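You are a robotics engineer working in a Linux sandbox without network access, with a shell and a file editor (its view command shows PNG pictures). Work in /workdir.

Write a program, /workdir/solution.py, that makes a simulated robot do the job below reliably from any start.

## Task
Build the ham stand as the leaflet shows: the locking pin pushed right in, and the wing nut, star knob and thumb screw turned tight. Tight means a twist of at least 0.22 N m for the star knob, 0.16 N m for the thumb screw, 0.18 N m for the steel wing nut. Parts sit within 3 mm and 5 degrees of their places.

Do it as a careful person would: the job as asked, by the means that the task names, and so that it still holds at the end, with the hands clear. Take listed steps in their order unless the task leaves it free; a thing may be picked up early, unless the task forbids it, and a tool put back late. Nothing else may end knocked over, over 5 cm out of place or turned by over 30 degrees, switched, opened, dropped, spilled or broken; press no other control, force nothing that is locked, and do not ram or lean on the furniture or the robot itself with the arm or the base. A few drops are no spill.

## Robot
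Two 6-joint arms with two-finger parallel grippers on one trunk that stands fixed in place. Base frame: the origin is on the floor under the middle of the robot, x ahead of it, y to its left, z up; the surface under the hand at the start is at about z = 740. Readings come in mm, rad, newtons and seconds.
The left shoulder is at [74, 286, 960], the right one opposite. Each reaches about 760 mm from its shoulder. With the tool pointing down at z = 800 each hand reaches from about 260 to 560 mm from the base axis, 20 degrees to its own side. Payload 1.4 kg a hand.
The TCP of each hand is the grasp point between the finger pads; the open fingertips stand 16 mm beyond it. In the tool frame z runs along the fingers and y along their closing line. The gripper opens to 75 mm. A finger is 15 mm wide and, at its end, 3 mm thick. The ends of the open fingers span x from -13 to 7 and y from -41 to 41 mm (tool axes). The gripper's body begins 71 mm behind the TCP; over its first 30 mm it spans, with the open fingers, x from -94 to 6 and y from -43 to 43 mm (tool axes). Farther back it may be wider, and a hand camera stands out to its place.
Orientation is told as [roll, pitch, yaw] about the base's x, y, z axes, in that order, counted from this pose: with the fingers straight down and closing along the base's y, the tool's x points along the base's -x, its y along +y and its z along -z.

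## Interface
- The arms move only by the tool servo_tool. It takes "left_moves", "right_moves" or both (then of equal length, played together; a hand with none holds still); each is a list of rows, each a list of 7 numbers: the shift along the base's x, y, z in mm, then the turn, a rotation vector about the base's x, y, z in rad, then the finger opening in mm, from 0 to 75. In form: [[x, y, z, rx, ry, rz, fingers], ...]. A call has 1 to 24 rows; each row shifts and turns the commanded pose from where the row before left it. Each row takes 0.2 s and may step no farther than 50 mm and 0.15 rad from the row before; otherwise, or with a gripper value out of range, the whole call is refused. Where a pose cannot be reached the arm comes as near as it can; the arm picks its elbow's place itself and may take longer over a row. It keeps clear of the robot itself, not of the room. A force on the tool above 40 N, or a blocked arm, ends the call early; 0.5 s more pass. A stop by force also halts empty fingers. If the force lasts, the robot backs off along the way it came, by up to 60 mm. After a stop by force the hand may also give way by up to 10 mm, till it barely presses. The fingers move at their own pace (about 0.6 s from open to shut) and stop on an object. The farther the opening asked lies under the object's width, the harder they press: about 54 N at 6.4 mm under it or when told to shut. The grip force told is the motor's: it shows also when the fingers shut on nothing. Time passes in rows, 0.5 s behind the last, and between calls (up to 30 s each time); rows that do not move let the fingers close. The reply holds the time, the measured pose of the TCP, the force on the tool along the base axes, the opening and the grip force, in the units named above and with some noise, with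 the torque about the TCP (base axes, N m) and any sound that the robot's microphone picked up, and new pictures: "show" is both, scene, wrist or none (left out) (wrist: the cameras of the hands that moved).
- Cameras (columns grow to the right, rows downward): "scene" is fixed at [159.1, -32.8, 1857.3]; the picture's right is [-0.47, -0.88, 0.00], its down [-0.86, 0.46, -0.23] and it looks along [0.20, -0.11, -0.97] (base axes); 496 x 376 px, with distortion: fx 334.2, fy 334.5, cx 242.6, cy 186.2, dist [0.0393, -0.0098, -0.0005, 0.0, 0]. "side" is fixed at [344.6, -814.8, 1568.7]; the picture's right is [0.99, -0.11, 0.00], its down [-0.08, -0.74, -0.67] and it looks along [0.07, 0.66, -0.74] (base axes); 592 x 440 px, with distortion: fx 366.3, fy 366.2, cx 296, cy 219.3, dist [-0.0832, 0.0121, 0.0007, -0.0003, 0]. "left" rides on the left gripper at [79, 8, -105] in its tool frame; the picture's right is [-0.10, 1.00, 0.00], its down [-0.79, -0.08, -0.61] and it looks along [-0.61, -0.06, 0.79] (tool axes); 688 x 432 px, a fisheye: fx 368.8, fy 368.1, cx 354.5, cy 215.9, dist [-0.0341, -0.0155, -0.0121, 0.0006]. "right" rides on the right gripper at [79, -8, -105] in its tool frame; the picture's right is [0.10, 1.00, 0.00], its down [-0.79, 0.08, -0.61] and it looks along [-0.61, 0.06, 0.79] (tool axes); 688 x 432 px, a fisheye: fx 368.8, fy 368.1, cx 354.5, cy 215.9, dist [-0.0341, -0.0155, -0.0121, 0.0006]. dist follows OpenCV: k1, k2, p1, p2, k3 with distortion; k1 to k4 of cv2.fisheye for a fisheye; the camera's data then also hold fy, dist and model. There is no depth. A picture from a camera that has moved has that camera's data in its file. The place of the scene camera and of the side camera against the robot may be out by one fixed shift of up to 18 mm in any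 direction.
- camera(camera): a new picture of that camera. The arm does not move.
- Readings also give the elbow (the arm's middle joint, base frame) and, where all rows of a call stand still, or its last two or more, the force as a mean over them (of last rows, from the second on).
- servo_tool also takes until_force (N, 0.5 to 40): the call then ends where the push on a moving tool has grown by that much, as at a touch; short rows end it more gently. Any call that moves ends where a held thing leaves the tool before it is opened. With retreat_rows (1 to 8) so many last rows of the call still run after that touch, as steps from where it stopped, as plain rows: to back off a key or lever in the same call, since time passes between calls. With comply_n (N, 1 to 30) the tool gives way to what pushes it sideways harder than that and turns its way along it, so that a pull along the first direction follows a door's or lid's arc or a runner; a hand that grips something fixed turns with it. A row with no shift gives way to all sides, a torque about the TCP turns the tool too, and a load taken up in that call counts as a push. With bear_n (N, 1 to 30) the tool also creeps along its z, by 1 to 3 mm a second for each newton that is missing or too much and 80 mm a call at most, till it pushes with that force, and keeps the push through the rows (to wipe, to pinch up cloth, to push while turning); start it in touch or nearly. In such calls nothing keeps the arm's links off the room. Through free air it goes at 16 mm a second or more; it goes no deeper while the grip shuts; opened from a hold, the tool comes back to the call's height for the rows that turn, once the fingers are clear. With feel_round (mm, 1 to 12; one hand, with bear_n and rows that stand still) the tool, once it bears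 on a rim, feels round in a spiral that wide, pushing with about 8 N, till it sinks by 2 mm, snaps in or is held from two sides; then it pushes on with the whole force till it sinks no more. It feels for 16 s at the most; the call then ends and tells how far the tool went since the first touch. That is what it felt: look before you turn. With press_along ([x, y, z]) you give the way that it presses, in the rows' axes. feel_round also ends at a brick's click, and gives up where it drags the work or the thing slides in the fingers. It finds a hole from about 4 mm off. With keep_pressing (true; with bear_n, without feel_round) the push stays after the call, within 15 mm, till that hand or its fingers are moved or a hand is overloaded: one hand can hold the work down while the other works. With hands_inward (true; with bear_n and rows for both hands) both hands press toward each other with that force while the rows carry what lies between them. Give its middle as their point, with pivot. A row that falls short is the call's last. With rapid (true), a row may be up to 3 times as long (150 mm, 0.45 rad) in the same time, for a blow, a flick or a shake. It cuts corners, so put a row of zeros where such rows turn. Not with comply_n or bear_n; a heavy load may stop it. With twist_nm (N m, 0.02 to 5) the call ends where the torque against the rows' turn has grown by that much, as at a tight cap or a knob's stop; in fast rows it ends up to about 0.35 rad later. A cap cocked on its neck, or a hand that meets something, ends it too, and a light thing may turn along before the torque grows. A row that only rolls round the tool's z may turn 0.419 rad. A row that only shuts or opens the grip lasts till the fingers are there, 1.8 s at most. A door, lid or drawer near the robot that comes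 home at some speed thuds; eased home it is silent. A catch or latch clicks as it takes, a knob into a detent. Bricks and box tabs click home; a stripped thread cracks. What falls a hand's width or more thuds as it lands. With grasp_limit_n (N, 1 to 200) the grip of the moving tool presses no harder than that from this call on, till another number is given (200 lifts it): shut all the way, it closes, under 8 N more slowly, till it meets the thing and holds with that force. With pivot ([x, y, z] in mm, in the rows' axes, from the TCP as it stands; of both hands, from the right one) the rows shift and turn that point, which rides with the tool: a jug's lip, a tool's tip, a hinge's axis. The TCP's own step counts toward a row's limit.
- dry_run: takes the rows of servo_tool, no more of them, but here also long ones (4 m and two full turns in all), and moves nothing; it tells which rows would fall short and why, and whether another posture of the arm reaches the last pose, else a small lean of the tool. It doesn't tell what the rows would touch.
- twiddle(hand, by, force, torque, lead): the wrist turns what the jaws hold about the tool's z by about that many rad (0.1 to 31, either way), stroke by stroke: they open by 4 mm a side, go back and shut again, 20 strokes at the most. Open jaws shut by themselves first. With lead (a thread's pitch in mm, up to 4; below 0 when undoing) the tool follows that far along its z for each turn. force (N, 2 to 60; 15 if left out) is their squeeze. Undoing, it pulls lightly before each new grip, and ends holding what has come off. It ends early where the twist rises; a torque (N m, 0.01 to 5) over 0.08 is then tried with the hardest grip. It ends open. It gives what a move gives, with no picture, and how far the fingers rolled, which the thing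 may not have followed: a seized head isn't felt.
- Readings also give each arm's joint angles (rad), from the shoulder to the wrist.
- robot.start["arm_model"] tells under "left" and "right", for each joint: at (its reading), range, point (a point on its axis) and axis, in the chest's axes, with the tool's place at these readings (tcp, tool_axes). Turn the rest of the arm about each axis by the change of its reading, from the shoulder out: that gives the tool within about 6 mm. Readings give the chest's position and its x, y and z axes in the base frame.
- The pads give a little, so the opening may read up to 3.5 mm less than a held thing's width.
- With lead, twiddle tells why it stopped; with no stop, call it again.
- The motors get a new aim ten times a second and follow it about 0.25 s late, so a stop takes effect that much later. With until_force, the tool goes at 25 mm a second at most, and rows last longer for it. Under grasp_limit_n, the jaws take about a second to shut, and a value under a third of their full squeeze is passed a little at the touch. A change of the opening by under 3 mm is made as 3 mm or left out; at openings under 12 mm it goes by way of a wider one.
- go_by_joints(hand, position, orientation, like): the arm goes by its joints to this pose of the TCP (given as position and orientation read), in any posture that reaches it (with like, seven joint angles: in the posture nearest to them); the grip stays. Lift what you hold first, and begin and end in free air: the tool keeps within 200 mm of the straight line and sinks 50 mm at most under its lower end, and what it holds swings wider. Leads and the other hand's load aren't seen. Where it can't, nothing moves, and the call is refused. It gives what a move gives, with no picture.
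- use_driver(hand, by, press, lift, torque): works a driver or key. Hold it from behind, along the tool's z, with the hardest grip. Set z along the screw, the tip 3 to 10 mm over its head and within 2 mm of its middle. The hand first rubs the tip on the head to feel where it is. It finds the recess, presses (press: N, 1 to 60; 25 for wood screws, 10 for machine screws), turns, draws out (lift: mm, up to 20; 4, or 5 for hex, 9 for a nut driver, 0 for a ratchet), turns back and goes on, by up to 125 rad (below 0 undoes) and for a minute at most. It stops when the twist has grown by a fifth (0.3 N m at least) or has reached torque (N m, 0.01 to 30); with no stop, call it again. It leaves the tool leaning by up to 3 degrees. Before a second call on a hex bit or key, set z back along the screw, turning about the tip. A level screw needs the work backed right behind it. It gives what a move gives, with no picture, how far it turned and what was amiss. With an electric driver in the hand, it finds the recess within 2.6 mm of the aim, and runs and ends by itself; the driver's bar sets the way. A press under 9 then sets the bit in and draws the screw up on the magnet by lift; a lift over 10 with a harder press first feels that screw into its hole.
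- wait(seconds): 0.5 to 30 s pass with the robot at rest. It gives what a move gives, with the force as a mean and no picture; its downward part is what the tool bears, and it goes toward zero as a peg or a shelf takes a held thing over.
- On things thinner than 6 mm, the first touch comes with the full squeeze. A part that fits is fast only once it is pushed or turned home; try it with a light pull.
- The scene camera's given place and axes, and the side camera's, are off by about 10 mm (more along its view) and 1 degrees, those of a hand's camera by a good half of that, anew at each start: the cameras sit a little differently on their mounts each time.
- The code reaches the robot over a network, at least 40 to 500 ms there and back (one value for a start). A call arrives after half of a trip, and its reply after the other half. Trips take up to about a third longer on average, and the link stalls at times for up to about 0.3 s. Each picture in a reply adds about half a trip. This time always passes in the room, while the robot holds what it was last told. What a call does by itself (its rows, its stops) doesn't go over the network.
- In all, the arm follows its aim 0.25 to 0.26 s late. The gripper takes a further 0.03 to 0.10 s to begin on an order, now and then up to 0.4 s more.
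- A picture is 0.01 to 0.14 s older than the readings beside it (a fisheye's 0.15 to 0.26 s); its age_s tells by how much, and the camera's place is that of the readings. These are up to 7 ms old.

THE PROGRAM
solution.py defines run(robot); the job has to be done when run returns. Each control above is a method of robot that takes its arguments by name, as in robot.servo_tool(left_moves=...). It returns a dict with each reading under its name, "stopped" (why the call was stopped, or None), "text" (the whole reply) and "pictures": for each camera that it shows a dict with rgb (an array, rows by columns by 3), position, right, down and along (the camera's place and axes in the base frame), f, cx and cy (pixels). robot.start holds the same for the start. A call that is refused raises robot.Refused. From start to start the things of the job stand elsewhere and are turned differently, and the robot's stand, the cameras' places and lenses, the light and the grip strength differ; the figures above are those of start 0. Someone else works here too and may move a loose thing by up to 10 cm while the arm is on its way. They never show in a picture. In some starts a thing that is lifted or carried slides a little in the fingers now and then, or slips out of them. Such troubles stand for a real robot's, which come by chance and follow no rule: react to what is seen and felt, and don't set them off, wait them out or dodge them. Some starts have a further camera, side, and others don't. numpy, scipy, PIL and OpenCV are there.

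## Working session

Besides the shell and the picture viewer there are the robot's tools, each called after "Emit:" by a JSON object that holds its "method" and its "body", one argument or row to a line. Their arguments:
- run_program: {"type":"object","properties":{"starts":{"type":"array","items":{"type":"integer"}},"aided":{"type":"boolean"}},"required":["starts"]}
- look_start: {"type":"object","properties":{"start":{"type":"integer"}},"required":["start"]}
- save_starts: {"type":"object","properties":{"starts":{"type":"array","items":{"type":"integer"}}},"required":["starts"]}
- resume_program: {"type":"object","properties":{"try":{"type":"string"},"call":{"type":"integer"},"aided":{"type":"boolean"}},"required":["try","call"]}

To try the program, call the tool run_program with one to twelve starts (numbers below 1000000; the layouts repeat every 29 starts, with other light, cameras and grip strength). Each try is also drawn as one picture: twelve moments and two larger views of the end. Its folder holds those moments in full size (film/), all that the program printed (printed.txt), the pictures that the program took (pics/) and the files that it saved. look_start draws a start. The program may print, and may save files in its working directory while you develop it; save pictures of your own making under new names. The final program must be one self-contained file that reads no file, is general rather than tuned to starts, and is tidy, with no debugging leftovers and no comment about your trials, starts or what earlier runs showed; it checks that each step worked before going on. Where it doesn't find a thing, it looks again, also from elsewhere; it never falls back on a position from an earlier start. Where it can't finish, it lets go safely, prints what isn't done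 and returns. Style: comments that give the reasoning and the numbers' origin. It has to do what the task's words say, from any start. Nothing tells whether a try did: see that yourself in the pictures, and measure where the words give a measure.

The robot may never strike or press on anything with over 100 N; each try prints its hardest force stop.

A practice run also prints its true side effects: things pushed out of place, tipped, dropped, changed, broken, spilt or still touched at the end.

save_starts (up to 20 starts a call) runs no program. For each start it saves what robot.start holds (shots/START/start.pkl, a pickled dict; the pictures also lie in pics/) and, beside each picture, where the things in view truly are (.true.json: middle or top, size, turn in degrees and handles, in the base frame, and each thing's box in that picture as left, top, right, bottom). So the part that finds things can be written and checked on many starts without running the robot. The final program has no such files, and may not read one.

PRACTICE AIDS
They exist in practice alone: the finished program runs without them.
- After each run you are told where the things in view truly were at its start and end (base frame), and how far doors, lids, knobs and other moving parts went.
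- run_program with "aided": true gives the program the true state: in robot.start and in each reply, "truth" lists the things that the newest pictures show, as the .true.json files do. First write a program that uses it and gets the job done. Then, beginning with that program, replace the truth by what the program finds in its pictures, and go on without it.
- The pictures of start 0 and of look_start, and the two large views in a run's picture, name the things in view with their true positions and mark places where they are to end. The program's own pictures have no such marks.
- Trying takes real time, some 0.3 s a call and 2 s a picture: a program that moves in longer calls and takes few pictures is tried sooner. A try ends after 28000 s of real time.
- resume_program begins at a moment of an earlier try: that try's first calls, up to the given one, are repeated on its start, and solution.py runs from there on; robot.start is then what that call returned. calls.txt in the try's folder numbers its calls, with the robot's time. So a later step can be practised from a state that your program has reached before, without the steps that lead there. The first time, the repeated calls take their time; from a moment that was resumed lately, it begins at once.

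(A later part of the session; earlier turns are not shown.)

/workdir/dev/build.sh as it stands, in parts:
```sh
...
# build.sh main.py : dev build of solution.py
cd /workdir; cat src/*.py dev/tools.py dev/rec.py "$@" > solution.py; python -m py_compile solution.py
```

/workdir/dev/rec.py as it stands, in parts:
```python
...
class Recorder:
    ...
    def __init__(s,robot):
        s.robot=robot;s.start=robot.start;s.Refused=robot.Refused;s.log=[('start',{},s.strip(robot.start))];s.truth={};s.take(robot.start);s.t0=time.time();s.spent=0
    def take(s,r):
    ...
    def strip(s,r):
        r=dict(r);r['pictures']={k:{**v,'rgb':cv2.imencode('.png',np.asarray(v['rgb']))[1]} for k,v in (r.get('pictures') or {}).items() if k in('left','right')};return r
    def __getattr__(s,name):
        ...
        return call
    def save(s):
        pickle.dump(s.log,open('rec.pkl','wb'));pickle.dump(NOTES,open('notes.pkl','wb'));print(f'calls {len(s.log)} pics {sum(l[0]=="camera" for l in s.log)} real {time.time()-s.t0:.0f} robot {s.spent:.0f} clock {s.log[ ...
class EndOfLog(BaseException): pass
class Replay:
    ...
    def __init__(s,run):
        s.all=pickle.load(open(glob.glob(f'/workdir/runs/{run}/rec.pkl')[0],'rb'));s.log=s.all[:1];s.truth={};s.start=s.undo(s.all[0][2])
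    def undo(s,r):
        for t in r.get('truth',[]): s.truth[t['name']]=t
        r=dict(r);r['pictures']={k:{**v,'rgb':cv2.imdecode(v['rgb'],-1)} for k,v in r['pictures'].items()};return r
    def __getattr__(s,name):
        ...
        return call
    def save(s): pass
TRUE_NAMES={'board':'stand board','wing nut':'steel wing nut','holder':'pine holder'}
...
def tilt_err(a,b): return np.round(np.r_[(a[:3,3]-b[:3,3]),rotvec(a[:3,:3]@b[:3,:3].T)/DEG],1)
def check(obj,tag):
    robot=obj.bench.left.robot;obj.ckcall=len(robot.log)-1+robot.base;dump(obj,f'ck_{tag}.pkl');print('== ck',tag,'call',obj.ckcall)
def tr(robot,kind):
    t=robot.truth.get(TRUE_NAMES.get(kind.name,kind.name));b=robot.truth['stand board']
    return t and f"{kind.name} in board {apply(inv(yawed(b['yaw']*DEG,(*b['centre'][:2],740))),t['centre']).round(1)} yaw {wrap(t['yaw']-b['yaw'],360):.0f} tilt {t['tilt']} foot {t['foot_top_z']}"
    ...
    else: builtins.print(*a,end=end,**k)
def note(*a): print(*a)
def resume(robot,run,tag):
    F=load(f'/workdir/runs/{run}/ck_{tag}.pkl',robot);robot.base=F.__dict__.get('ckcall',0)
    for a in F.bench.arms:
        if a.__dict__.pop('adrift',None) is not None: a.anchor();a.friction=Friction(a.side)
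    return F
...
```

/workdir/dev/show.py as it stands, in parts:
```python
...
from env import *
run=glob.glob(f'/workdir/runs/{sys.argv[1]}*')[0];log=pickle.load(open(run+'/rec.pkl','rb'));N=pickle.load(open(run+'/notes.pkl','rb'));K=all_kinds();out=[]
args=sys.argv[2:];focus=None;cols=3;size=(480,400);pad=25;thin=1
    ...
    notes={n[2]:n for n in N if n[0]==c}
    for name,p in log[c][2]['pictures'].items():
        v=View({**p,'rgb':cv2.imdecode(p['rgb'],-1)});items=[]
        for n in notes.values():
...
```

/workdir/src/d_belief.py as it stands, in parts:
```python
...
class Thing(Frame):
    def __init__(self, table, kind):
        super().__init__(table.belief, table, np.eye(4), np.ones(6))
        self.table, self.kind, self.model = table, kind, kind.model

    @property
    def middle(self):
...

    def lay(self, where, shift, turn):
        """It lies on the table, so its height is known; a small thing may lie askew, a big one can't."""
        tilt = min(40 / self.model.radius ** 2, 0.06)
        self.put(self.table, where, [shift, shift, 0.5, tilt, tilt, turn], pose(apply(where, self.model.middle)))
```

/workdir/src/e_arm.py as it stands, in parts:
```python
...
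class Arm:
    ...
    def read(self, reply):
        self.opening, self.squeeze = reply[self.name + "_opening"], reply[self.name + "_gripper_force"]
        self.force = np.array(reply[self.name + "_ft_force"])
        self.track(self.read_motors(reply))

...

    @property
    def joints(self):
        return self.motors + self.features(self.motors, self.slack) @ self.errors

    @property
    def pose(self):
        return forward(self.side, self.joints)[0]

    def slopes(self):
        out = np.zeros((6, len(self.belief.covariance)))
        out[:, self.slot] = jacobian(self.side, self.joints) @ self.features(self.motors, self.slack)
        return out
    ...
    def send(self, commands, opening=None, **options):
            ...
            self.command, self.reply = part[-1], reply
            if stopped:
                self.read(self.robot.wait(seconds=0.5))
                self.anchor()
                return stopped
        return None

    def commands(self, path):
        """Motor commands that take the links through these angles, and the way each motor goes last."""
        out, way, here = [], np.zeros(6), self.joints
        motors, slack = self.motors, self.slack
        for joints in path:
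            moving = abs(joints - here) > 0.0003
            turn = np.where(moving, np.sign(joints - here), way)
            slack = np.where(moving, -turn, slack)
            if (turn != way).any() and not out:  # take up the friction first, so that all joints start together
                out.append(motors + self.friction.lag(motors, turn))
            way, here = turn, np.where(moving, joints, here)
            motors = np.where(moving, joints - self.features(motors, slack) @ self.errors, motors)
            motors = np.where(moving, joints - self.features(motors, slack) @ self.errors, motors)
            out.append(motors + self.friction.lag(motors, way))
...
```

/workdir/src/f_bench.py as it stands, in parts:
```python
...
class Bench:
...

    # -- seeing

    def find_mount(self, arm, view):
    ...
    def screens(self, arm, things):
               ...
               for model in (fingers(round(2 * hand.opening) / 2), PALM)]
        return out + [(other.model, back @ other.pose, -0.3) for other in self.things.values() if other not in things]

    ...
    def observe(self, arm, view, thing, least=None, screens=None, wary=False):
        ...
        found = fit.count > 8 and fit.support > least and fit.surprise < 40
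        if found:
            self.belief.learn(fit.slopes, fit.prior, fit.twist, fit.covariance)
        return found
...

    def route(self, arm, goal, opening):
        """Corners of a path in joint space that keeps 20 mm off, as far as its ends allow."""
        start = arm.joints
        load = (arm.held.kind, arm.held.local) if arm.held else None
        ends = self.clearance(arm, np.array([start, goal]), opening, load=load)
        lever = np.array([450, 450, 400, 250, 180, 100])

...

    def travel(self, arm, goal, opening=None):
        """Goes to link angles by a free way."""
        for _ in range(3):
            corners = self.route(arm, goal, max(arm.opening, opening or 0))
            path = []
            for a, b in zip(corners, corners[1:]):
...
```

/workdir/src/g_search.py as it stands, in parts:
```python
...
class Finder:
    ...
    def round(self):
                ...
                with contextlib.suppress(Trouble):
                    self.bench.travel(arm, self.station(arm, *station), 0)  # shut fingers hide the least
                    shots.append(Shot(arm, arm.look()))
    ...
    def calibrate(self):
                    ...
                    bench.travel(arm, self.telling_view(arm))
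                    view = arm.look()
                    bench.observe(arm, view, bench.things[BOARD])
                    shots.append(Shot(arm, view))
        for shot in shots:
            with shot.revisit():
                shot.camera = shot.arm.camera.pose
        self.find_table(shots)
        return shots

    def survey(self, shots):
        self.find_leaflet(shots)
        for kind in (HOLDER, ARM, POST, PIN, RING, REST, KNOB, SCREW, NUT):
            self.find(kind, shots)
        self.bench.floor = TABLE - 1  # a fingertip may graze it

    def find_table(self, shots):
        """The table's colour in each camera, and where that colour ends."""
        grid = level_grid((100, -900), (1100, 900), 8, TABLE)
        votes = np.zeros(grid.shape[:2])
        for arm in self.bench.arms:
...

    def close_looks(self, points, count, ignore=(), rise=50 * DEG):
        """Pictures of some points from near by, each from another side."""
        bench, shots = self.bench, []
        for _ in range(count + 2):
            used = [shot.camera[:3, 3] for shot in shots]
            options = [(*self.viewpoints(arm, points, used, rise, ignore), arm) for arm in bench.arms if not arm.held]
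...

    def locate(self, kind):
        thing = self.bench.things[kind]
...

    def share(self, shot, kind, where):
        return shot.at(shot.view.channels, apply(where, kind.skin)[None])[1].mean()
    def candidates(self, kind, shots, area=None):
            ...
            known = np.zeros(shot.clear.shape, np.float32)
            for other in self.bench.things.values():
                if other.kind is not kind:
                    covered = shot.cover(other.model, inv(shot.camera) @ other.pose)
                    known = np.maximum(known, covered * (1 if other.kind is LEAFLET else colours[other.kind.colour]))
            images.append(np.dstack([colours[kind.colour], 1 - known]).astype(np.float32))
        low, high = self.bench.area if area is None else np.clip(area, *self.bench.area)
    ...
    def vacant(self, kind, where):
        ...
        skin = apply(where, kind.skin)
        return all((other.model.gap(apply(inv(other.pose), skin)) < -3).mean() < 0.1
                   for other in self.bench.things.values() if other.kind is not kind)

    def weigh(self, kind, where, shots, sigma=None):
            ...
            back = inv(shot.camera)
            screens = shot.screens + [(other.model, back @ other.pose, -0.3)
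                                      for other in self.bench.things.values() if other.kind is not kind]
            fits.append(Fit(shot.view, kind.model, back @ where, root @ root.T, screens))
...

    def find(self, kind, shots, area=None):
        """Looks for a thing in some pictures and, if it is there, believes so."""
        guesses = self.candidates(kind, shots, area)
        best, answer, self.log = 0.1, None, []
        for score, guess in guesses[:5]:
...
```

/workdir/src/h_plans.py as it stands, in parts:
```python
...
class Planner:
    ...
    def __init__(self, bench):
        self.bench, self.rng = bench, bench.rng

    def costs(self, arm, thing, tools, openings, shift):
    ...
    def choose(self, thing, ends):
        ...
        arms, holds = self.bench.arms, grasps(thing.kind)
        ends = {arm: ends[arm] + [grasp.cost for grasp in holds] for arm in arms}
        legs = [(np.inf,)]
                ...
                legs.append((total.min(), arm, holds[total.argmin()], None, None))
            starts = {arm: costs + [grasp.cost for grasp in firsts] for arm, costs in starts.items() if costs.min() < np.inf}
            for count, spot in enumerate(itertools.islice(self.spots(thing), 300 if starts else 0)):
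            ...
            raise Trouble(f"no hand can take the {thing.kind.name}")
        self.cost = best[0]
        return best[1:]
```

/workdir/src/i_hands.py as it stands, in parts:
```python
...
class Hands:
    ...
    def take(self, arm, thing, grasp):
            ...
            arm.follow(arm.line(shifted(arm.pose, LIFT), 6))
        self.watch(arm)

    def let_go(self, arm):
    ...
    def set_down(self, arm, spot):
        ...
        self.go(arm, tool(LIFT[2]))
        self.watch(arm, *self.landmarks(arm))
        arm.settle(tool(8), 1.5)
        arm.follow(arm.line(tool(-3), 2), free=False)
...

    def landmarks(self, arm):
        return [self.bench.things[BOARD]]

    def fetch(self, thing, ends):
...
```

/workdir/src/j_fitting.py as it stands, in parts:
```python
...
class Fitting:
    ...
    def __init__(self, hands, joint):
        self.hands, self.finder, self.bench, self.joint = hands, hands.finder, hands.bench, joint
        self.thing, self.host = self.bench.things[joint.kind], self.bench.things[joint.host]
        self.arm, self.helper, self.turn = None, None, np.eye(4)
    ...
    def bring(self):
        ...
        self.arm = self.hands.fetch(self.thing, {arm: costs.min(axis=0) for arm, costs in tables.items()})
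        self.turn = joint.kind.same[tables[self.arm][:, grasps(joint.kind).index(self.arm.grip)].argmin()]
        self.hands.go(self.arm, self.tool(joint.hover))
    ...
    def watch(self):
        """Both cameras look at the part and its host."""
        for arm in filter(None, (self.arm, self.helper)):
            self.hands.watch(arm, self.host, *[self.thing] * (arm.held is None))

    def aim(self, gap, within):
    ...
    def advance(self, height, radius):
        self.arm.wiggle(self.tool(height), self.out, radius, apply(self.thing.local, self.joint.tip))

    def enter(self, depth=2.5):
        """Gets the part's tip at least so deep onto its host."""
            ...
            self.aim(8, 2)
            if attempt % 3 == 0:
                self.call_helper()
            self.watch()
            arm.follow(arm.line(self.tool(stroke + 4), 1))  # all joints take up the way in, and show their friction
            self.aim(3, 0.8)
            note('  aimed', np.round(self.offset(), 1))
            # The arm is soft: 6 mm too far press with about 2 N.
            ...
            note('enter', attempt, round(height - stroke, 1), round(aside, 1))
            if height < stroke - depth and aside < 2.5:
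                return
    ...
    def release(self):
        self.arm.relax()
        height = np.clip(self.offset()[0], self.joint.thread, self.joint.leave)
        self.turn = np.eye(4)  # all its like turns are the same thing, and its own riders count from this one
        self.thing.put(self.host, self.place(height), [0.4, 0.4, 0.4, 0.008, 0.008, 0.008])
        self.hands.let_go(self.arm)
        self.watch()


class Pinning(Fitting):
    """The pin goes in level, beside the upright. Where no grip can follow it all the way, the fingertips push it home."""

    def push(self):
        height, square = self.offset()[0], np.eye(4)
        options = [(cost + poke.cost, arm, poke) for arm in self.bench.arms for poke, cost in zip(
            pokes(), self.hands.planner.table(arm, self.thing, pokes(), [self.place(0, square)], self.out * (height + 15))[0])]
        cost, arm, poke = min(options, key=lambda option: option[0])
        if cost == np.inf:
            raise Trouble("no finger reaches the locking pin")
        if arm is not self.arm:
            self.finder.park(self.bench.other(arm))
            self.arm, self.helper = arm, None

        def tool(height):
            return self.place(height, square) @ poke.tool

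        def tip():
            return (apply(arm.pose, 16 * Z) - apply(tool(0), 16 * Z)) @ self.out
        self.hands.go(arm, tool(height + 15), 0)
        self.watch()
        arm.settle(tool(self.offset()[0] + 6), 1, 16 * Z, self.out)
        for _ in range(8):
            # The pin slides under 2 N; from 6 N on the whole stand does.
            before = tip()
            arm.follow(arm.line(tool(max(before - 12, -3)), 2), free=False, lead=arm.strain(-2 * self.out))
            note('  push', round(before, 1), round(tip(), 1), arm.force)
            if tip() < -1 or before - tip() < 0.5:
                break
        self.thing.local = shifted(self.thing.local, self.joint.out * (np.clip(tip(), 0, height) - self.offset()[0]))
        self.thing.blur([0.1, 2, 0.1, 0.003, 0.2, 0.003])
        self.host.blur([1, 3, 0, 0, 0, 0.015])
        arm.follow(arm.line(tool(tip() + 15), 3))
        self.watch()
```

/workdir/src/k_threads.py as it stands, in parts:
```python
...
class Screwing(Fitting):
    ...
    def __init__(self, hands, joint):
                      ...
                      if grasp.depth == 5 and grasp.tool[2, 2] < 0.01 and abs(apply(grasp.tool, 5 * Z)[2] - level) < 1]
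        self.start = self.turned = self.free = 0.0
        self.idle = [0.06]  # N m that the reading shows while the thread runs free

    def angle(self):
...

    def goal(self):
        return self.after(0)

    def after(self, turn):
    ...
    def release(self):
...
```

```bash
cd /workdir; export OMP_NUM_THREADS=1; python - <<'E'
import sys,re;sys.path.insert(0,'dev')
from ed import sub
K='src/k_threads.py'
sub(K,'''        self.start = self.turned = self.free = 0.0
        self.idle = [0.06]  # N m that the reading shows while the thread runs free
''','''        self.start, self.turned, self.tight = 0.0, 0.0, False
        self.snag = -1.0    # how far it had turned when it last resisted
        self.idle = [0.06]  # N m that the reading shows while the thread runs free
''')
sub(K,'''    def goal(self):
        return self.after(0)

''','')
sub(K,'''        self.start, self.turned, self.free = self.angle(), 0.0, self.LENGTH - 0.8
''','''        self.start, self.turned, self.tight, self.snag = self.angle(), 0.0, False, -1.0

    def guesses(self):
        return [self.after(0) @ yawed(turn) for turn in np.arange(0, 2 * np.pi / len(self.joint.kind.same) - 0.1, 15 * DEG)]

    def home(self):
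        return self.tight and (self.turned > self.LENGTH - 1 or super().home())
''')
s=open(K).read();s=s[:s.index('    def stroke(self):')]+'''    def stroke(self):
        """Turns the part as far as one grip goes, or until it is tight."""
        run = self.grip()
        arm, grip, asked, got = self.arm, inv(self.after(0)) @ self.arm.pose, 0.0, 0.0
        while asked < run - 0.02 and not self.tight:
            # On its seat the twist grows by 0.7 to 1.4 N m a rad, so the steps there are short.
            past = self.turned - self.snag
            step = 0.04 if past < 0.1 else 0.12 if past < 0.5 else max(self.LENGTH - 0.8 - self.turned, 0.12)
            turns = np.linspace(asked, min(asked + step, run), int(min(step, run) / 0.09) + 3)[1:]
            path, asked = arm.through([self.after(turn - got) @ grip for turn in turns]), turns[-1]
            stopped = arm.follow(path, free=False, twist_nm=0.3)
            turn = -heading((inv(self.after(0)) @ arm.pose @ inv(grip))[:3, 0])
            self.thing.put(self.host, self.after(turn), [0.05, 0.05, 0.1, 0.002, 0.002, 0.08])
            self.turned, got = self.turned + turn, got + turn
            if stopped or self.twist() > 0.1:
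                self.snag = self.turned
            elif step > 0.5:
                self.idle.append(self.twist() + np.median(self.idle))
            note(f' {self.twist():.2f}', end='')
            if not arm.grip.holds(arm.opening):
                raise Trouble(f"the pads have slid off the {self.joint.kind.name}")
            # Two readings in a row must pass the mark by three times their noise.
            if self.twist() > self.joint.tight + 0.08:
                arm.clasp(0)
                self.tight = self.twist() > self.joint.tight + 0.07
            if stopped or len(path) < len(turns):
                break
        note('', arm.opening, 'TIGHT' * bool(self.tight))
        self.hands.let_go(arm)
        self.host.jolt()

    def finish(self):
        self.helper, self.tight = None, False
        for _ in range(120):
            if not self.tight and self.turned < 1.5 * self.LENGTH:
                self.stroke()
'''
s=s.replace('''        """The torque in N m with which the part resists."""
        arm = self.arm
        return (arm.torque + np.cross(arm.pose[:3, 3] - self.thing.pose[:3, 3], arm.force) / 1000) @ self.out
''','''        """By how many N m the part resists more than a free thread does."""
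        arm = self.arm
        return (arm.torque + np.cross(arm.pose[:3, 3] - self.thing.pose[:3, 3], arm.force) / 1000) @ self.out - np.median(self.idle)
''')
open(K,'w').write(s)

A='src/e_arm.py'
sub(A,'''        self.force = np.array(reply[self.name + "_ft_force"])
''','''        self.force, self.torque = np.array(reply[self.name + "_ft_force"]), np.array(reply[self.name + "_torque"])
''')
sub(A,'''        self.opening, self.squeeze = reply[self.name + "_opening"], reply[self.name + "_gripper_force"]
''','''        self.opening = reply[self.name + "_opening"]
''')
sub(A,'''            if stopped:
                self.read(self.robot.wait(seconds=0.5))
                self.anchor()
                return stopped
        return None
''','''            if stopped:
                self.read(self.robot.wait(seconds=0.5))
                self.anchor()
            self.feel()
            if stopped:
                return stopped
        return None

    def feel(self):
        """The fingers tell whether what they held is still there."""
        thing = self.held
        if thing and not self.grip.holds(min(self.opening, self.grip.width)):
            if self.opening < 0.5:
                self.held = None
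                thing.lose()
                raise Trouble(f"the {thing.kind.name} has slipped out of the hand")
            self.grip = Grasp(self.grip.tool, self.opening, self.grip.depth, self.grip.opening - self.opening)
            raise Trouble(f"the {thing.kind.name} has shifted in the hand")
''')

D='src/d_belief.py'
sub(D,'''        self.table, self.kind, self.model = table, kind, kind.model
''','''        self.table, self.kind, self.model, self.lost = table, kind, kind.model, True
''')
sub(D,'''    def lay(self, where, shift, turn):''','''    def jolt(self):
        """It was pushed at: it may have rocked in its play, and so may all that it stands on."""
        if isinstance(self.parent, Thing):
            self.blur([0.05, 0.05, 0.05, 0.005, 0.005, 0.004])
            self.parent.jolt()
        else:
            self.nudge(0.08)

    def lose(self):
        """It has fallen; till it is found it is taken to lie under where it was."""
        rest = (self.kind.rests + self.kind.perches)[0]
        self.lay(shifted(rest, (self.middle - apply(rest, self.model.middle)) * (1, 1, 0)), 30, 0.5)
        self.lost = True

    def lay(self, where, shift, turn):''')
sub(D,'''        tilt = min(40 / self.model.radius ** 2, 0.06)
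''','''        tilt, self.lost = min(40 / self.model.radius ** 2, 0.06), False
''')

F='src/f_bench.py'
sub(F,'''    def route(self, arm, goal, opening):
        """Corners of a path in joint space that keeps 20 mm off, as far as its ends allow."""
        start = arm.joints
        load = (arm.held.kind, arm.held.local) if arm.held else None
        ends = self.clearance(arm, np.array([start, goal]), opening, load=load)
''','''    def back_off(self, arm):
        """Takes a hand that is in touch with something 40 mm away: back along its fingers, up, or both."""
        back = -arm.pose[:3, 2]
        paths = [arm.line(shifted(arm.pose, 40 * unit(way)), 5) for way in (back, Z, back + Z, back - X)]
        arm.follow(max(paths, key=lambda path: (20 + self.clearance(arm, path, arm.opening, load=arm.load).clip(max=10)).sum()
                       if len(path) else -np.inf), free=False)

    def route(self, arm, goal, opening, room):
        """Corners of a path in joint space that keeps 20 mm off, as far as its ends allow."""
        start, load = arm.joints, arm.load
        ends = self.clearance(arm, np.array([start, goal]), opening, load=load)
        if ends[1] < room:
            raise Trouble(f"the {arm.name} arm has no room where it is to go")
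''')
sub(F,'''    def travel(self, arm, goal, opening=None):
        """Goes to link angles by a free way."""
        for _ in range(3):
            corners = self.route(arm, goal, max(arm.opening, opening or 0))
''','''    def travel(self, arm, goal, opening=None, room=-2):
        """Goes by a free way to link angles, if these leave it so many mm of room."""
        for _ in range(3):
            if self.clearance(arm, arm.joints[None], arm.opening, load=arm.load)[0] < 0:
                note('back off', self.clearance(arm, arm.joints[None], arm.opening, load=arm.load))
                self.back_off(arm)
            corners = self.route(arm, goal, max(arm.opening, opening or 0), room)
''')
sub(A,'''    def slopes(self):
        out = np.zeros((6, len(self.belief.covariance)))
        out[:, self.slot] = jacobian''','''    @property
    def load(self):
        return self.held and (self.held.kind, self.held.local)

    def slopes(self):
        out = np.zeros((6, len(self.belief.covariance)))
        out[:, self.slot] = jacobian''')

H='src/i_hands.py'
sub(H,'''        view = arm.look()
        if arm.held:
            self.check_grip(arm, view)
        return self.bench.scan(arm, view, things)

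    def check_grip(self, arm, view):
        """A held part may have slid or swung between the pads, or be gone."""
        thing = arm.held
        if not arm.grip.holds(min(arm.opening, arm.grip.width)):
            arm.held = None
            thing.put(self.bench.table, thing.pose, np.full(6, 1.0))
            raise Trouble(f"the {thing.kind.name} has left the hand")
        thing.nudge(0.2)
        self.bench.observe(arm, view, thing, wary=True)

    def close_on(self, arm, thing, grasp):
        self.go(arm, thing.pose @ grasp.tool @ BACK, grasp.opening)
        for back, within in ((16, 2), (0, 1)):
''','''        view = arm.look()
        if arm.held:
            self.check_grip(arm, view)
        return self.bench.scan(arm, view, things)

    def check_grip(self, arm, view):
        """A held part may have slid or swung between the pads."""
        arm.held.nudge(0.2)
        self.bench.observe(arm, view, arm.held, wary=True)

    def close_on(self, arm, thing, grasp, stages=((16, 2), (0, 1))):
        """Comes in by stages, each a look and then a move to so far short, within so many mm."""
        self.go(arm, thing.pose @ grasp.tool @ BACK, grasp.opening)
        for back, within in stages:
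''')
sub(H,'''        arm.relax()
        arm.clasp(arm.grip.opening)
        arm.held = None
''','''        arm.relax()
        arm.held = None
        arm.clasp(arm.grip.opening)
''')
sub(H,'''        self.watch(arm, *self.landmarks(arm))
''','''        self.watch(arm)
''')
sub(H,'''    def landmarks(self, arm):
        return [self.bench.things[BOARD]]
''','''    def put_away(self, arm):
        """Lays what a hand holds on any free spot."""
        thing = arm.held
        for spot in itertools.islice(self.planner.spots(thing), 1000):
            if self.planner.costs(arm, thing, (spot @ inv(thing.local))[None], np.array([(arm.grip.opening, arm.opening)]), LIFT) < 1.5:
                return self.set_down(arm, spot)
        raise Trouble(f"there is no place to put down the {thing.kind.name}")
''')
sub(H,'''            self.finder.park(self.bench.other(arm))
            self.take(arm, thing, grasp)
''','''            self.finder.park(self.bench.other(arm))
            self.planner.tried.append((thing, arm, grasp))
            self.take(arm, thing, grasp)
''')
P='src/h_plans.py'
sub(P,'''        self.bench, self.rng = bench, bench.rng
''','''        self.bench, self.rng, self.tried = bench, bench.rng, []

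    def wear(self, thing, arm, holds):
        """A grasp that has been tried before, and its neighbours, cost more, so that a new attempt differs."""
        tools, costs = np.array([grasp.tool for grasp in holds]), np.zeros(len(holds))
        for old in (grasp.tool @ turn for what, hand, grasp in self.tried if (what, hand) == (thing, arm) for turn in [np.eye(4)]):
            costs += np.exp(-(((tools - old)[:, :3] * (2, 2, 2, 0.07)) ** 2).sum(axis=(1, 2)))
        return costs + [grasp.cost for grasp in holds]
''')
sub(P,'''        for old in (grasp.tool @ turn for what, hand, grasp in self.tried if (what, hand) == (thing, arm) for turn in [np.eye(4)]):''','''        for old in (grasp.tool for what, hand, grasp in self.tried if (what, hand) == (thing, arm)):''')
sub(P,"ends = {arm: ends[arm] + [grasp.cost for grasp in holds] for arm in arms}","ends = {arm: ends[arm] + self.wear(thing, arm, holds) for arm in arms}")
sub(P,"starts = {arm: costs + [grasp.cost for grasp in firsts] for arm, costs in starts.items() if costs.min() < np.inf}","starts = {arm: costs + self.wear(thing, arm, firsts) for arm, costs in starts.items() if costs.min() < np.inf}")
sub(P,"        self.cost = best[0]\n","        note('leg', thing.kind.name, round(best[0], 1), best[1].name, 'w', best[2].width, 'skew', round(best[2].skew, 2), 'direct' if best[3] is None else 'handover' if best[4] else 'spot')\n")

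G='src/g_search.py'
sub(G,"self.bench.travel(arm, self.station(arm, *station), 0)  # shut fingers hide the least","self.bench.travel(arm, self.station(arm, *station), 0, 15)  # shut fingers hide the least")
s=open(G).read();a=s.index('    def locate(self, kind):');b=s.index('    def share(self')
s=s[:a]+'''    def locate(self, thing):
        """Makes sure of where a loose thing lies: it looks where the thing was, then round there, then all over the table."""
        was, wrong = thing.middle, []
        if not thing.lost and self.confirm(thing):
            return
        for near in (True, False, True, False)[int(was[2] < TABLE):]:
            # Till the thing is found the hands keep above its full height.
            for arm in self.bench.arms:
                self.park(arm)
            self.bench.floor = TABLE + min(2 * thing.model.radius, 190)
            shots = self.close_looks(was + box(both(80), both(80), (0,)), 3, (thing,), 65 * DEG) if near else self.round()
            self.bench.floor = TABLE - 1
            for _ in range(2):
                if self.find(thing.kind, shots, was[:2] + [[-220], [220]] if near else None, wrong):
                    if self.confirm(thing):
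                        return
                    wrong.append(thing.middle)
        raise Trouble(f"the {thing.kind.name} is not found")

    def confirm(self, thing):
        """Close looks tell whether a thing is about where it is believed to be, and how it lies there."""
        kind = thing.kind
        shots = self.close_looks(apply(thing.pose, kind.skin), 2, (thing,))
        reach = kind.model.radius + 20
        if not shots or not self.find(kind, shots, thing.middle[:2] + [[-reach], [reach]]):
            return False
        if kind is POST:  # its cross hole shows only from low down
            foot = kind.skin[kind.skin[:, 2] < 40]
            shots += self.close_looks(apply(thing.pose, foot), 1, (thing,), 20 * DEG)
        evidence, count = np.zeros(len(kind.alike)), 0
        for shot in shots:
            with shot.revisit():
                count += self.bench.observe(shot.arm, shot.view, thing)
                evidence += [self.bench.fit(shot.arm, shot.view, thing, turn=turn).evidence for turn in kind.alike]
        note('confirm', kind.name, count, len(shots), evidence.round(1))
        if evidence.argmax():
            thing.lay(thing.pose @ kind.alike[evidence.argmax()], 2, 2 / kind.model.radius)
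        return count >= min(len(shots), 2)

'''+s[b:]
s=s.replace('''    def find(self, kind, shots, area=None):
        """Looks for a thing in some pictures and, if it is there, believes so."""
        guesses = self.candidates(kind, shots, area)
''','''    def find(self, kind, shots, area=None, wrong=()):
        """Looks for a thing in some pictures, except at places known to be wrong, and if it is there believes so."""
        guesses = [(score, guess) for score, guess in self.candidates(kind, shots, area)
                   if all(norm((apply(guess, kind.model.middle) - place)[:2]) > 15 for place in wrong)]
''')
open(G,'w').write(s)

J='src/j_fitting.py'
sub(J,"self.bench.things[joint.kind], self.bench.things[joint.host]","self.bench.add(joint.kind), self.bench.add(joint.host)")
sub(J,'''        """Both cameras look at the part and its host."""
        for arm in filter(None, (self.arm, self.helper)):
            self.hands.watch(arm, self.host, *[self.thing] * (arm.held is None))
''','''        """Both cameras look at the part and its host."""
        for arm in filter(None, (self.arm, self.helper)):
            self.hands.watch(arm, self.host, *[self.thing] * (arm.held is None))
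''')
sub(J,'''        self.arm.wiggle(self.tool(height), self.out, radius, apply(self.thing.local, self.joint.tip))
''','''        self.arm.wiggle(self.tool(height), self.out, radius, apply(self.thing.local, self.joint.tip))
        self.host.jolt()
''')
sub(J,'''            if attempt % 3 == 0:
                self.call_helper()
            self.watch()
''','''            if attempt % 3 == 0:
                self.call_helper()
            self.watch()
            if self.host.unseen > 3:
                raise Trouble(f"the {self.joint.host.name} is not where it was")
''')
sub(J,"if height < stroke - depth and aside < 2.5:","if height < stroke - depth and aside < min(stroke - height, 4.5):")
sub(J,"        self.turn = joint.kind.same[tables","        self.helper = None\n        self.turn = joint.kind.same[tables")
sub(J,'''        self.hands.let_go(self.arm)
        self.watch()

''','''        self.hands.let_go(self.arm)
        self.watch()

    def fit(self):
        self.bring()
        mark(self, 'hover')
        self.enter()
        self.sink()
        self.release()
        mark(self, 'placed')

    def finish(self):
        """A part that has caught on its way is taken off and put on anew."""
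        if not self.home():
            self.fit()

    def home(self):
        return self.offset()[0] < 2.5

    def guesses(self):
        """Poses at which the part may stand on its host."""
        return [self.thing.pose] + [self.place(height) for height in np.arange(0, self.joint.stroke, 5)]

    def inspect(self):
        """Measures in close looks how the part stands on its host; tells whether two of them show it there."""
        thing, shots, sigma = self.thing, [], [0.5, 0.5, 1.5, 0.015, 0.015, 2 / self.thing.model.radius]
        for _ in range(3):
            shots += self.finder.close_looks(apply(thing.pose, self.joint.kind.skin), 2, (thing,), 35 * DEG, shots)

            def fits(where):
                thing.put(self.host, where, sigma if self.joint.out[2] else np.array(sigma)[[0, 2, 1, 3, 5, 4]])
                for shot in shots[-2:]:
                    with shot.revisit():
                        yield self.bench.fit(shot.arm, shot.view, thing).evidence
            list(fits(max(self.guesses(), key=lambda where: sum(fits(where)))))
            count = 0
            for shot in shots:
                with shot.revisit():
                    count += self.bench.observe(shot.arm, shot.view, thing)
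            note('inspect', thing.kind.name, count, len(shots), np.round(self.offset(), 1), tr_note(self))
            if count > 1:
                return True
        return False

    def attempt(self):
        """Does what is still to be done of this step."""
        if self.thing.parent is self.host and not self.inspect():
            self.thing.lose()
        if self.thing.parent is not self.host:
            self.finder.locate(self.thing)
            self.fit()
        self.finish()
        if not (self.inspect() and self.home()):
            raise Trouble(f"the {self.joint.kind.name} is not home")

    def clear(self):
        """Empties both hands, without dropping anything, and takes them away."""
        for arm in sorted(self.bench.arms, key=lambda arm: bool(arm.held)):
            if arm.held:
                height, aside = self.offset()
                if aside < 10 and height < self.joint.hover:
                    arm.follow(arm.line(shifted(arm.pose, (self.joint.hover - height) * self.out), 3), free=False)
                self.hands.put_away(arm)
            elif arm.order == 0 and arm.opening > 0.5:
                self.hands.let_go(arm)
            self.finder.park(arm)

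''')
sub(J,'''    def push(self):
''','''    def guesses(self):
        return [self.thing.pose] + [self.place(height, lying(Y, roll)) for height in np.arange(0, 45, 5) for roll in (0, 30, -30)]

    def finish(self):
        for _ in range(3):
            if not super().home():
                self.push()

    def push(self):
''')
sub(G,'''    def close_looks(self, points, count, ignore=(), rise=50 * DEG):
        """Pictures of some points from near by, each from another side."""''','''    def close_looks(self, points, count, ignore=(), rise=50 * DEG, before=()):
        """Pictures of some points from near by, each from another side than those before."""''')
sub(G,"used = [shot.camera[:3, 3] for shot in shots]","used = [shot.camera[:3, 3] for shot in (*before, *shots)]")
sub(F,'''        if found:
            self.belief.learn(fit.slopes''','''        thing.unseen = 0 if found else thing.unseen + (fit.count > 30)  # pictures in a row that should have shown it
        if found:
            self.belief.learn(fit.slopes''')
sub(D,'''        self.table, self.kind, self.model, self.lost = table, kind, kind.model, True
''','''        self.table, self.kind, self.model = table, kind, kind.model
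        self.lost, self.unseen = True, 0
''')
E
cat > src/l_job.py <<'E'


# ------------------------------------------------------------------ the job

# In the leaflet's order.
STEPS = [(Fitting, Joint(REST, BOARD, (-150, 0, 24), 18, tip=(82, 0, 0))),
         (Screwing, Joint(NUT, BOARD, (-68, 0, 27), 15, thread=6, tight=0.18)),
         (Fitting, Joint(POST, BOARD, (150, 0, 24), 40)),
         (Pinning, Joint(PIN, BOARD, (150, -34.8, 44.5), 60.3, -Y, tip=(0, 60.3, 0), leave=37)),
         (Fitting, Joint(ARM, POST, (0, 0, 150), 19.5, hover=45)),
         (Screwing, Joint(KNOB, POST, (0, 0, 170), 15, thread=7.5, tight=0.22)),
         (Fitting, Joint(RING, ARM, (-80, 0, 20), 18, tip=(0, 0, -18))),
         (Screwing, Joint(SCREW, RING, (0, 0, 48), 38, thread=7.5, tight=0.16))]


class Job:
    def __init__(self, robot):
        self.bench = Bench(robot)
        self.finder = Finder(self.bench)
        self.hands, self.steps, self.done = Hands(self.finder), [], 0

    def survey(self):
        self.finder.survey(self.finder.calibrate())
        self.steps = [way(self.hands, joint) for way, joint in STEPS]

    def build(self):
        for step in self.steps[self.done:]:
            mark(step, 'begin')
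            for attempt in range(8):
                try:
                    if attempt:  # whatever went wrong may also have moved the stand
                        step.clear()
                        self.finder.locate(self.bench.things[BOARD])
                    step.attempt()
                    break
                except Trouble as trouble:
                    troubled(trouble)
                    print(f"Trying again: {trouble}.")
            else:
                raise Trouble(f"the {step.joint.kind.name} does not get into its place")
            self.done += 1

    def leave(self):
        for step in self.steps[min(self.done, len(STEPS) - 1):][:1] * 3:
            with contextlib.suppress(Trouble):
                return step.clear()


def run(robot):
    job = Job(robot)
    try:
        job.survey()
        job.build()
    except Trouble as trouble:
        print(f"Giving up: {trouble}. Not done:", ", ".join(joint.kind.name for _, joint in STEPS[job.done:]))
    finally:
        job.leave()
E
python -c "
import sys;sys.path.insert(0,'dev')
from env import *"
```

```text
(no output)
```

```bash
cd /workdir; df -h . | tail -1; du -sh runs; ls runs/064_start3/pics | head -8; ls runs/064_start3/pics | wc -l; du -sh runs/064_start3/*; head -5 runs/064_start3/calls.txt | cut -c1-200; free -m; nproc
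```

```text
/dev/vda        252G  4.7G   77G   6% /
3.0G	runs
1438_left.json
1438_left.png
1442_left.json
1442_left.png
1445_left.json
1445_left.png
1457_left.json
1457_left.png
124
44K	runs/064_start3/calls.txt
164K	runs/064_start3/ck_near7.pkl
3.0M	runs/064_start3/film
1.3M	runs/064_start3/film.png
8.0K	runs/064_start3/log.txt
128K	runs/064_start3/notes.pkl
26M	runs/064_start3/pics
4.0K	runs/064_start3/printed.txt
28M	runs/064_start3/rec.pkl
120K	runs/064_start3/solution.py
1 4.0 s servo_tool
2 6.4 s servo_tool
3 7.2 s servo_tool
4 10.3 s servo_tool
5 11.1 s servo_tool
               total        used        free      shared  buff/cache   available
Mem:            3984         334        3613          13         260        3650
Swap:              0           0           0
2
```

```bash
cd /workdir; python - <<'E'
import pickle,glob,cv2,numpy as np
L=pickle.load(open('runs/064_start3/rec.pkl','rb'))
I=[i for i,l in enumerate(L) if l[2]['pictures']];print(len(I),I[:10],I[-3:])
F=sorted(glob.glob('runs/064_start3/pics/*.png'));print(len(F),[f.split('/')[-1] for f in F[:8]+F[-3:]])
a=cv2.imdecode(list(L[I[-1]][2]['pictures'].values())[0]['rgb'],-1);b=cv2.imread(F[-1])[...,::-1];print(abs(a.astype(int)-b).max())
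E
cat runs/064_start3/pics/1442_left.json | head -c 600; ls runs/026_start*/pics | head; tail -3 runs/064_start3/calls.txt
```

```text
62 [0, 4, 7, 19, 24, 36, 38, 49, 51, 60] [436, 440, 449]
62 ['1438_left.png', '1442_left.png', '1445_left.png', '1457_left.png', '1462_left.png', '1475_left.png', '1477_left.png', '1488_left.png', '1880_left.png', '1884_left.png', '1893_left.png']
0
{"position": [262.8, -137.3, 1007.7], "right": [0.0408, 0.9955, 0.0852], "down": [-0.3761, -0.0637, 0.9244], "along": [0.9257, -0.0697, 0.3719], "f": 368.8, "cx": 354.5, "cy": 215.9, "fy": 368.1, "dist": [-0.0341, -0.0155, -0.0121, 0.0006], "model": "fisheye", "age_s": 0.226}runs/026_start0/pics:
000_left.json
000_left.png
000_right.json
000_right.png
000_scene.json
000_scene.png
000_side.json
000_side.png
004_left.json
1795 3818.1 s servo_tool
1796 3820.1 s servo_tool
1797 3821.1 s servo_tool
```

```bash
cd /workdir; export OMP_NUM_THREADS=1; python - <<'E'
import sys;sys.path.insert(0,'dev')
from ed import sub
R='dev/rec.py'
sub(R,"s.robot=robot;s.start=robot.start;","s.n={'left':itertools.count(),'right':itertools.count()};s.robot=robot;s.start=robot.start;")
sub(R,"""r=dict(r);r['pictures']={k:{**v,'rgb':cv2.imencode('.png',np.asarray(v['rgb']))[1]} for k""","""r=dict(r);r['pictures']={k:{**v,'rgb':next(s.n[k])} for k""")
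sub(R,"""        s.all=pickle.load(open(glob.glob(f'/workdir/runs/{run}/rec.pkl')[0],'rb'));""","""        s.dir=glob.glob(f'/workdir/runs/{run}/rec.pkl')[0][:-8];s.files={k:sorted(glob.glob(f'{s.dir}/pics/*_{k}.png'),key=lambda f:int(f.split('/')[-1].split('_')[0])) for k in('left','right')}
        s.all=pickle.load(open(s.dir+'/rec.pkl','rb'));""")
sub(R,"""r=dict(r);r['pictures']={k:{**v,'rgb':cv2.imdecode(v['rgb'],-1)} for k""","""r=dict(r);r['pictures']={k:{**v,'rgb':cv2.imread(s.files[k][v['rgb']])[...,::-1].copy() if isinstance(v['rgb'],int) else cv2.imdecode(v['rgb'],-1)} for k""")
sub(R,"def note(*a): print(*a)","""def note(*a,**k): print(*a,**k)
JOB=None
def now(): return len(JOB.bench.left.robot.log)-1
def mark(step,tag):
    if JOB: print(f'[{now()}] t={time.time()-JOB.bench.left.robot.t0:.0f}',tr_note(step) if tag=='placed' else '',end=' ');check(JOB,f'{tag}{JOB.done}')
def tr_note(step):
    r=step.bench.left.robot;return tr(r,step.joint.kind) if 'stand board' in r.truth else ''
NT=itertools.count()
def troubled(e):
    print(f'[{now()}] TROUBLE',e,' < '.join(f'{t.name}' for t in traceback.extract_tb(e.__traceback__)[::-1]));check(JOB,f'trouble{next(NT)}')
    JOB.bench.left.robot.save(False)""")
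sub(R,"""    def save(s):
        pickle.dump(s.log,open('rec.pkl','wb'));pickle.dump(NOTES,open('notes.pkl','wb'));print(""","""    def save(s,last=True):
        pickle.dump(s.log,open('rec.pkl','wb'));pickle.dump(NOTES,open('notes.pkl','wb'))
        if last: print(""")
sub(R,"    def save(s): pass","    t0=0;base=0\n    def save(s,last=True): pass")
sub(R,"""    for a in F.bench.arms:
        if a.__dict__""","""    for t in F.bench.things.values(): t.__dict__.setdefault('lost',False);t.__dict__.setdefault('unseen',0)
    for a in F.bench.arms:
        if a.__dict__""")
sub(R,"def check(obj,tag):\n    robot=obj.bench.left.robot;obj.ckcall=len(robot.log)-1+robot.base;dump(obj,f'ck_{tag}.pkl')","def check(obj,tag):\n    robot=obj.bench.left.robot\n    if isinstance(robot,Replay): return\n    obj.ckcall=len(robot.log)-1+robot.base;dump(obj,f'ck_{tag}.pkl')")
S='dev/show.py'
sub(S,"log=pickle.load(open(run+'/rec.pkl','rb'));","RP=Replay(sys.argv[1]+'*');log=RP.all;")
sub(S,"""    for name,p in log[c][2]['pictures'].items():
        v=View({**p,'rgb':cv2.imdecode(p['rgb'],-1)});items=[]""","""    for name,p in RP.undo(log[c][2])['pictures'].items():
        v=View(p);items=[]""")
G='src/g_search.py'
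F='src/f_bench.py'
sub(F,'''    # -- seeing
''','''    def others(self, *kinds):
        """The things whose places are known, but for some."""
        return [thing for thing in self.things.values() if not thing.lost and thing.kind not in kinds]

    # -- seeing
''')
sub(F,"for other in self.things.values() if other not in things]","for other in self.others() if other not in things]")
sub(G,'''            for other in self.bench.things.values():
                if other.kind is not kind:
                    covered = shot.cover(other.model, inv(shot.camera) @ other.pose)
                    known = np.maximum(known, covered * (1 if other.kind is LEAFLET else colours[other.kind.colour]))
''','''            for other in self.bench.others(kind):
                covered = shot.cover(other.model, inv(shot.camera) @ other.pose)
                known = np.maximum(known, covered * (1 if other.kind is LEAFLET else colours[other.kind.colour]))
''')
sub(G,'''        return all((other.model.gap(apply(inv(other.pose), skin)) < -3).mean() < 0.1
                   for other in self.bench.things.values() if other.kind is not kind)''','''        return all((other.model.gap(apply(inv(other.pose), skin)) < -3).mean() < 0.1 for other in self.bench.others(kind))''')
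sub(G,'''            screens = shot.screens + [(other.model, back @ other.pose, -0.3)
                                      for other in self.bench.things.values() if other.kind is not kind]''','''            screens = shot.screens + [(other.model, back @ other.pose, -0.3) for other in self.bench.others(kind)]''')
E
cat > dev/full.py <<'E'

@guarded
def run(robot):
    global JOB
    JOB=job=Job(robot);spy(job.bench,False)
    try:
        job.survey()
        if robot.truth: print(versus(job.bench,robot.truth))
        job.build();builtins.print('DONE')
    except Trouble as t: print('GIVING UP',t);builtins.print('GIVING UP',t)
    finally: job.leave()
E
dev/build.sh dev/full.py
```

```text
(no output)
```

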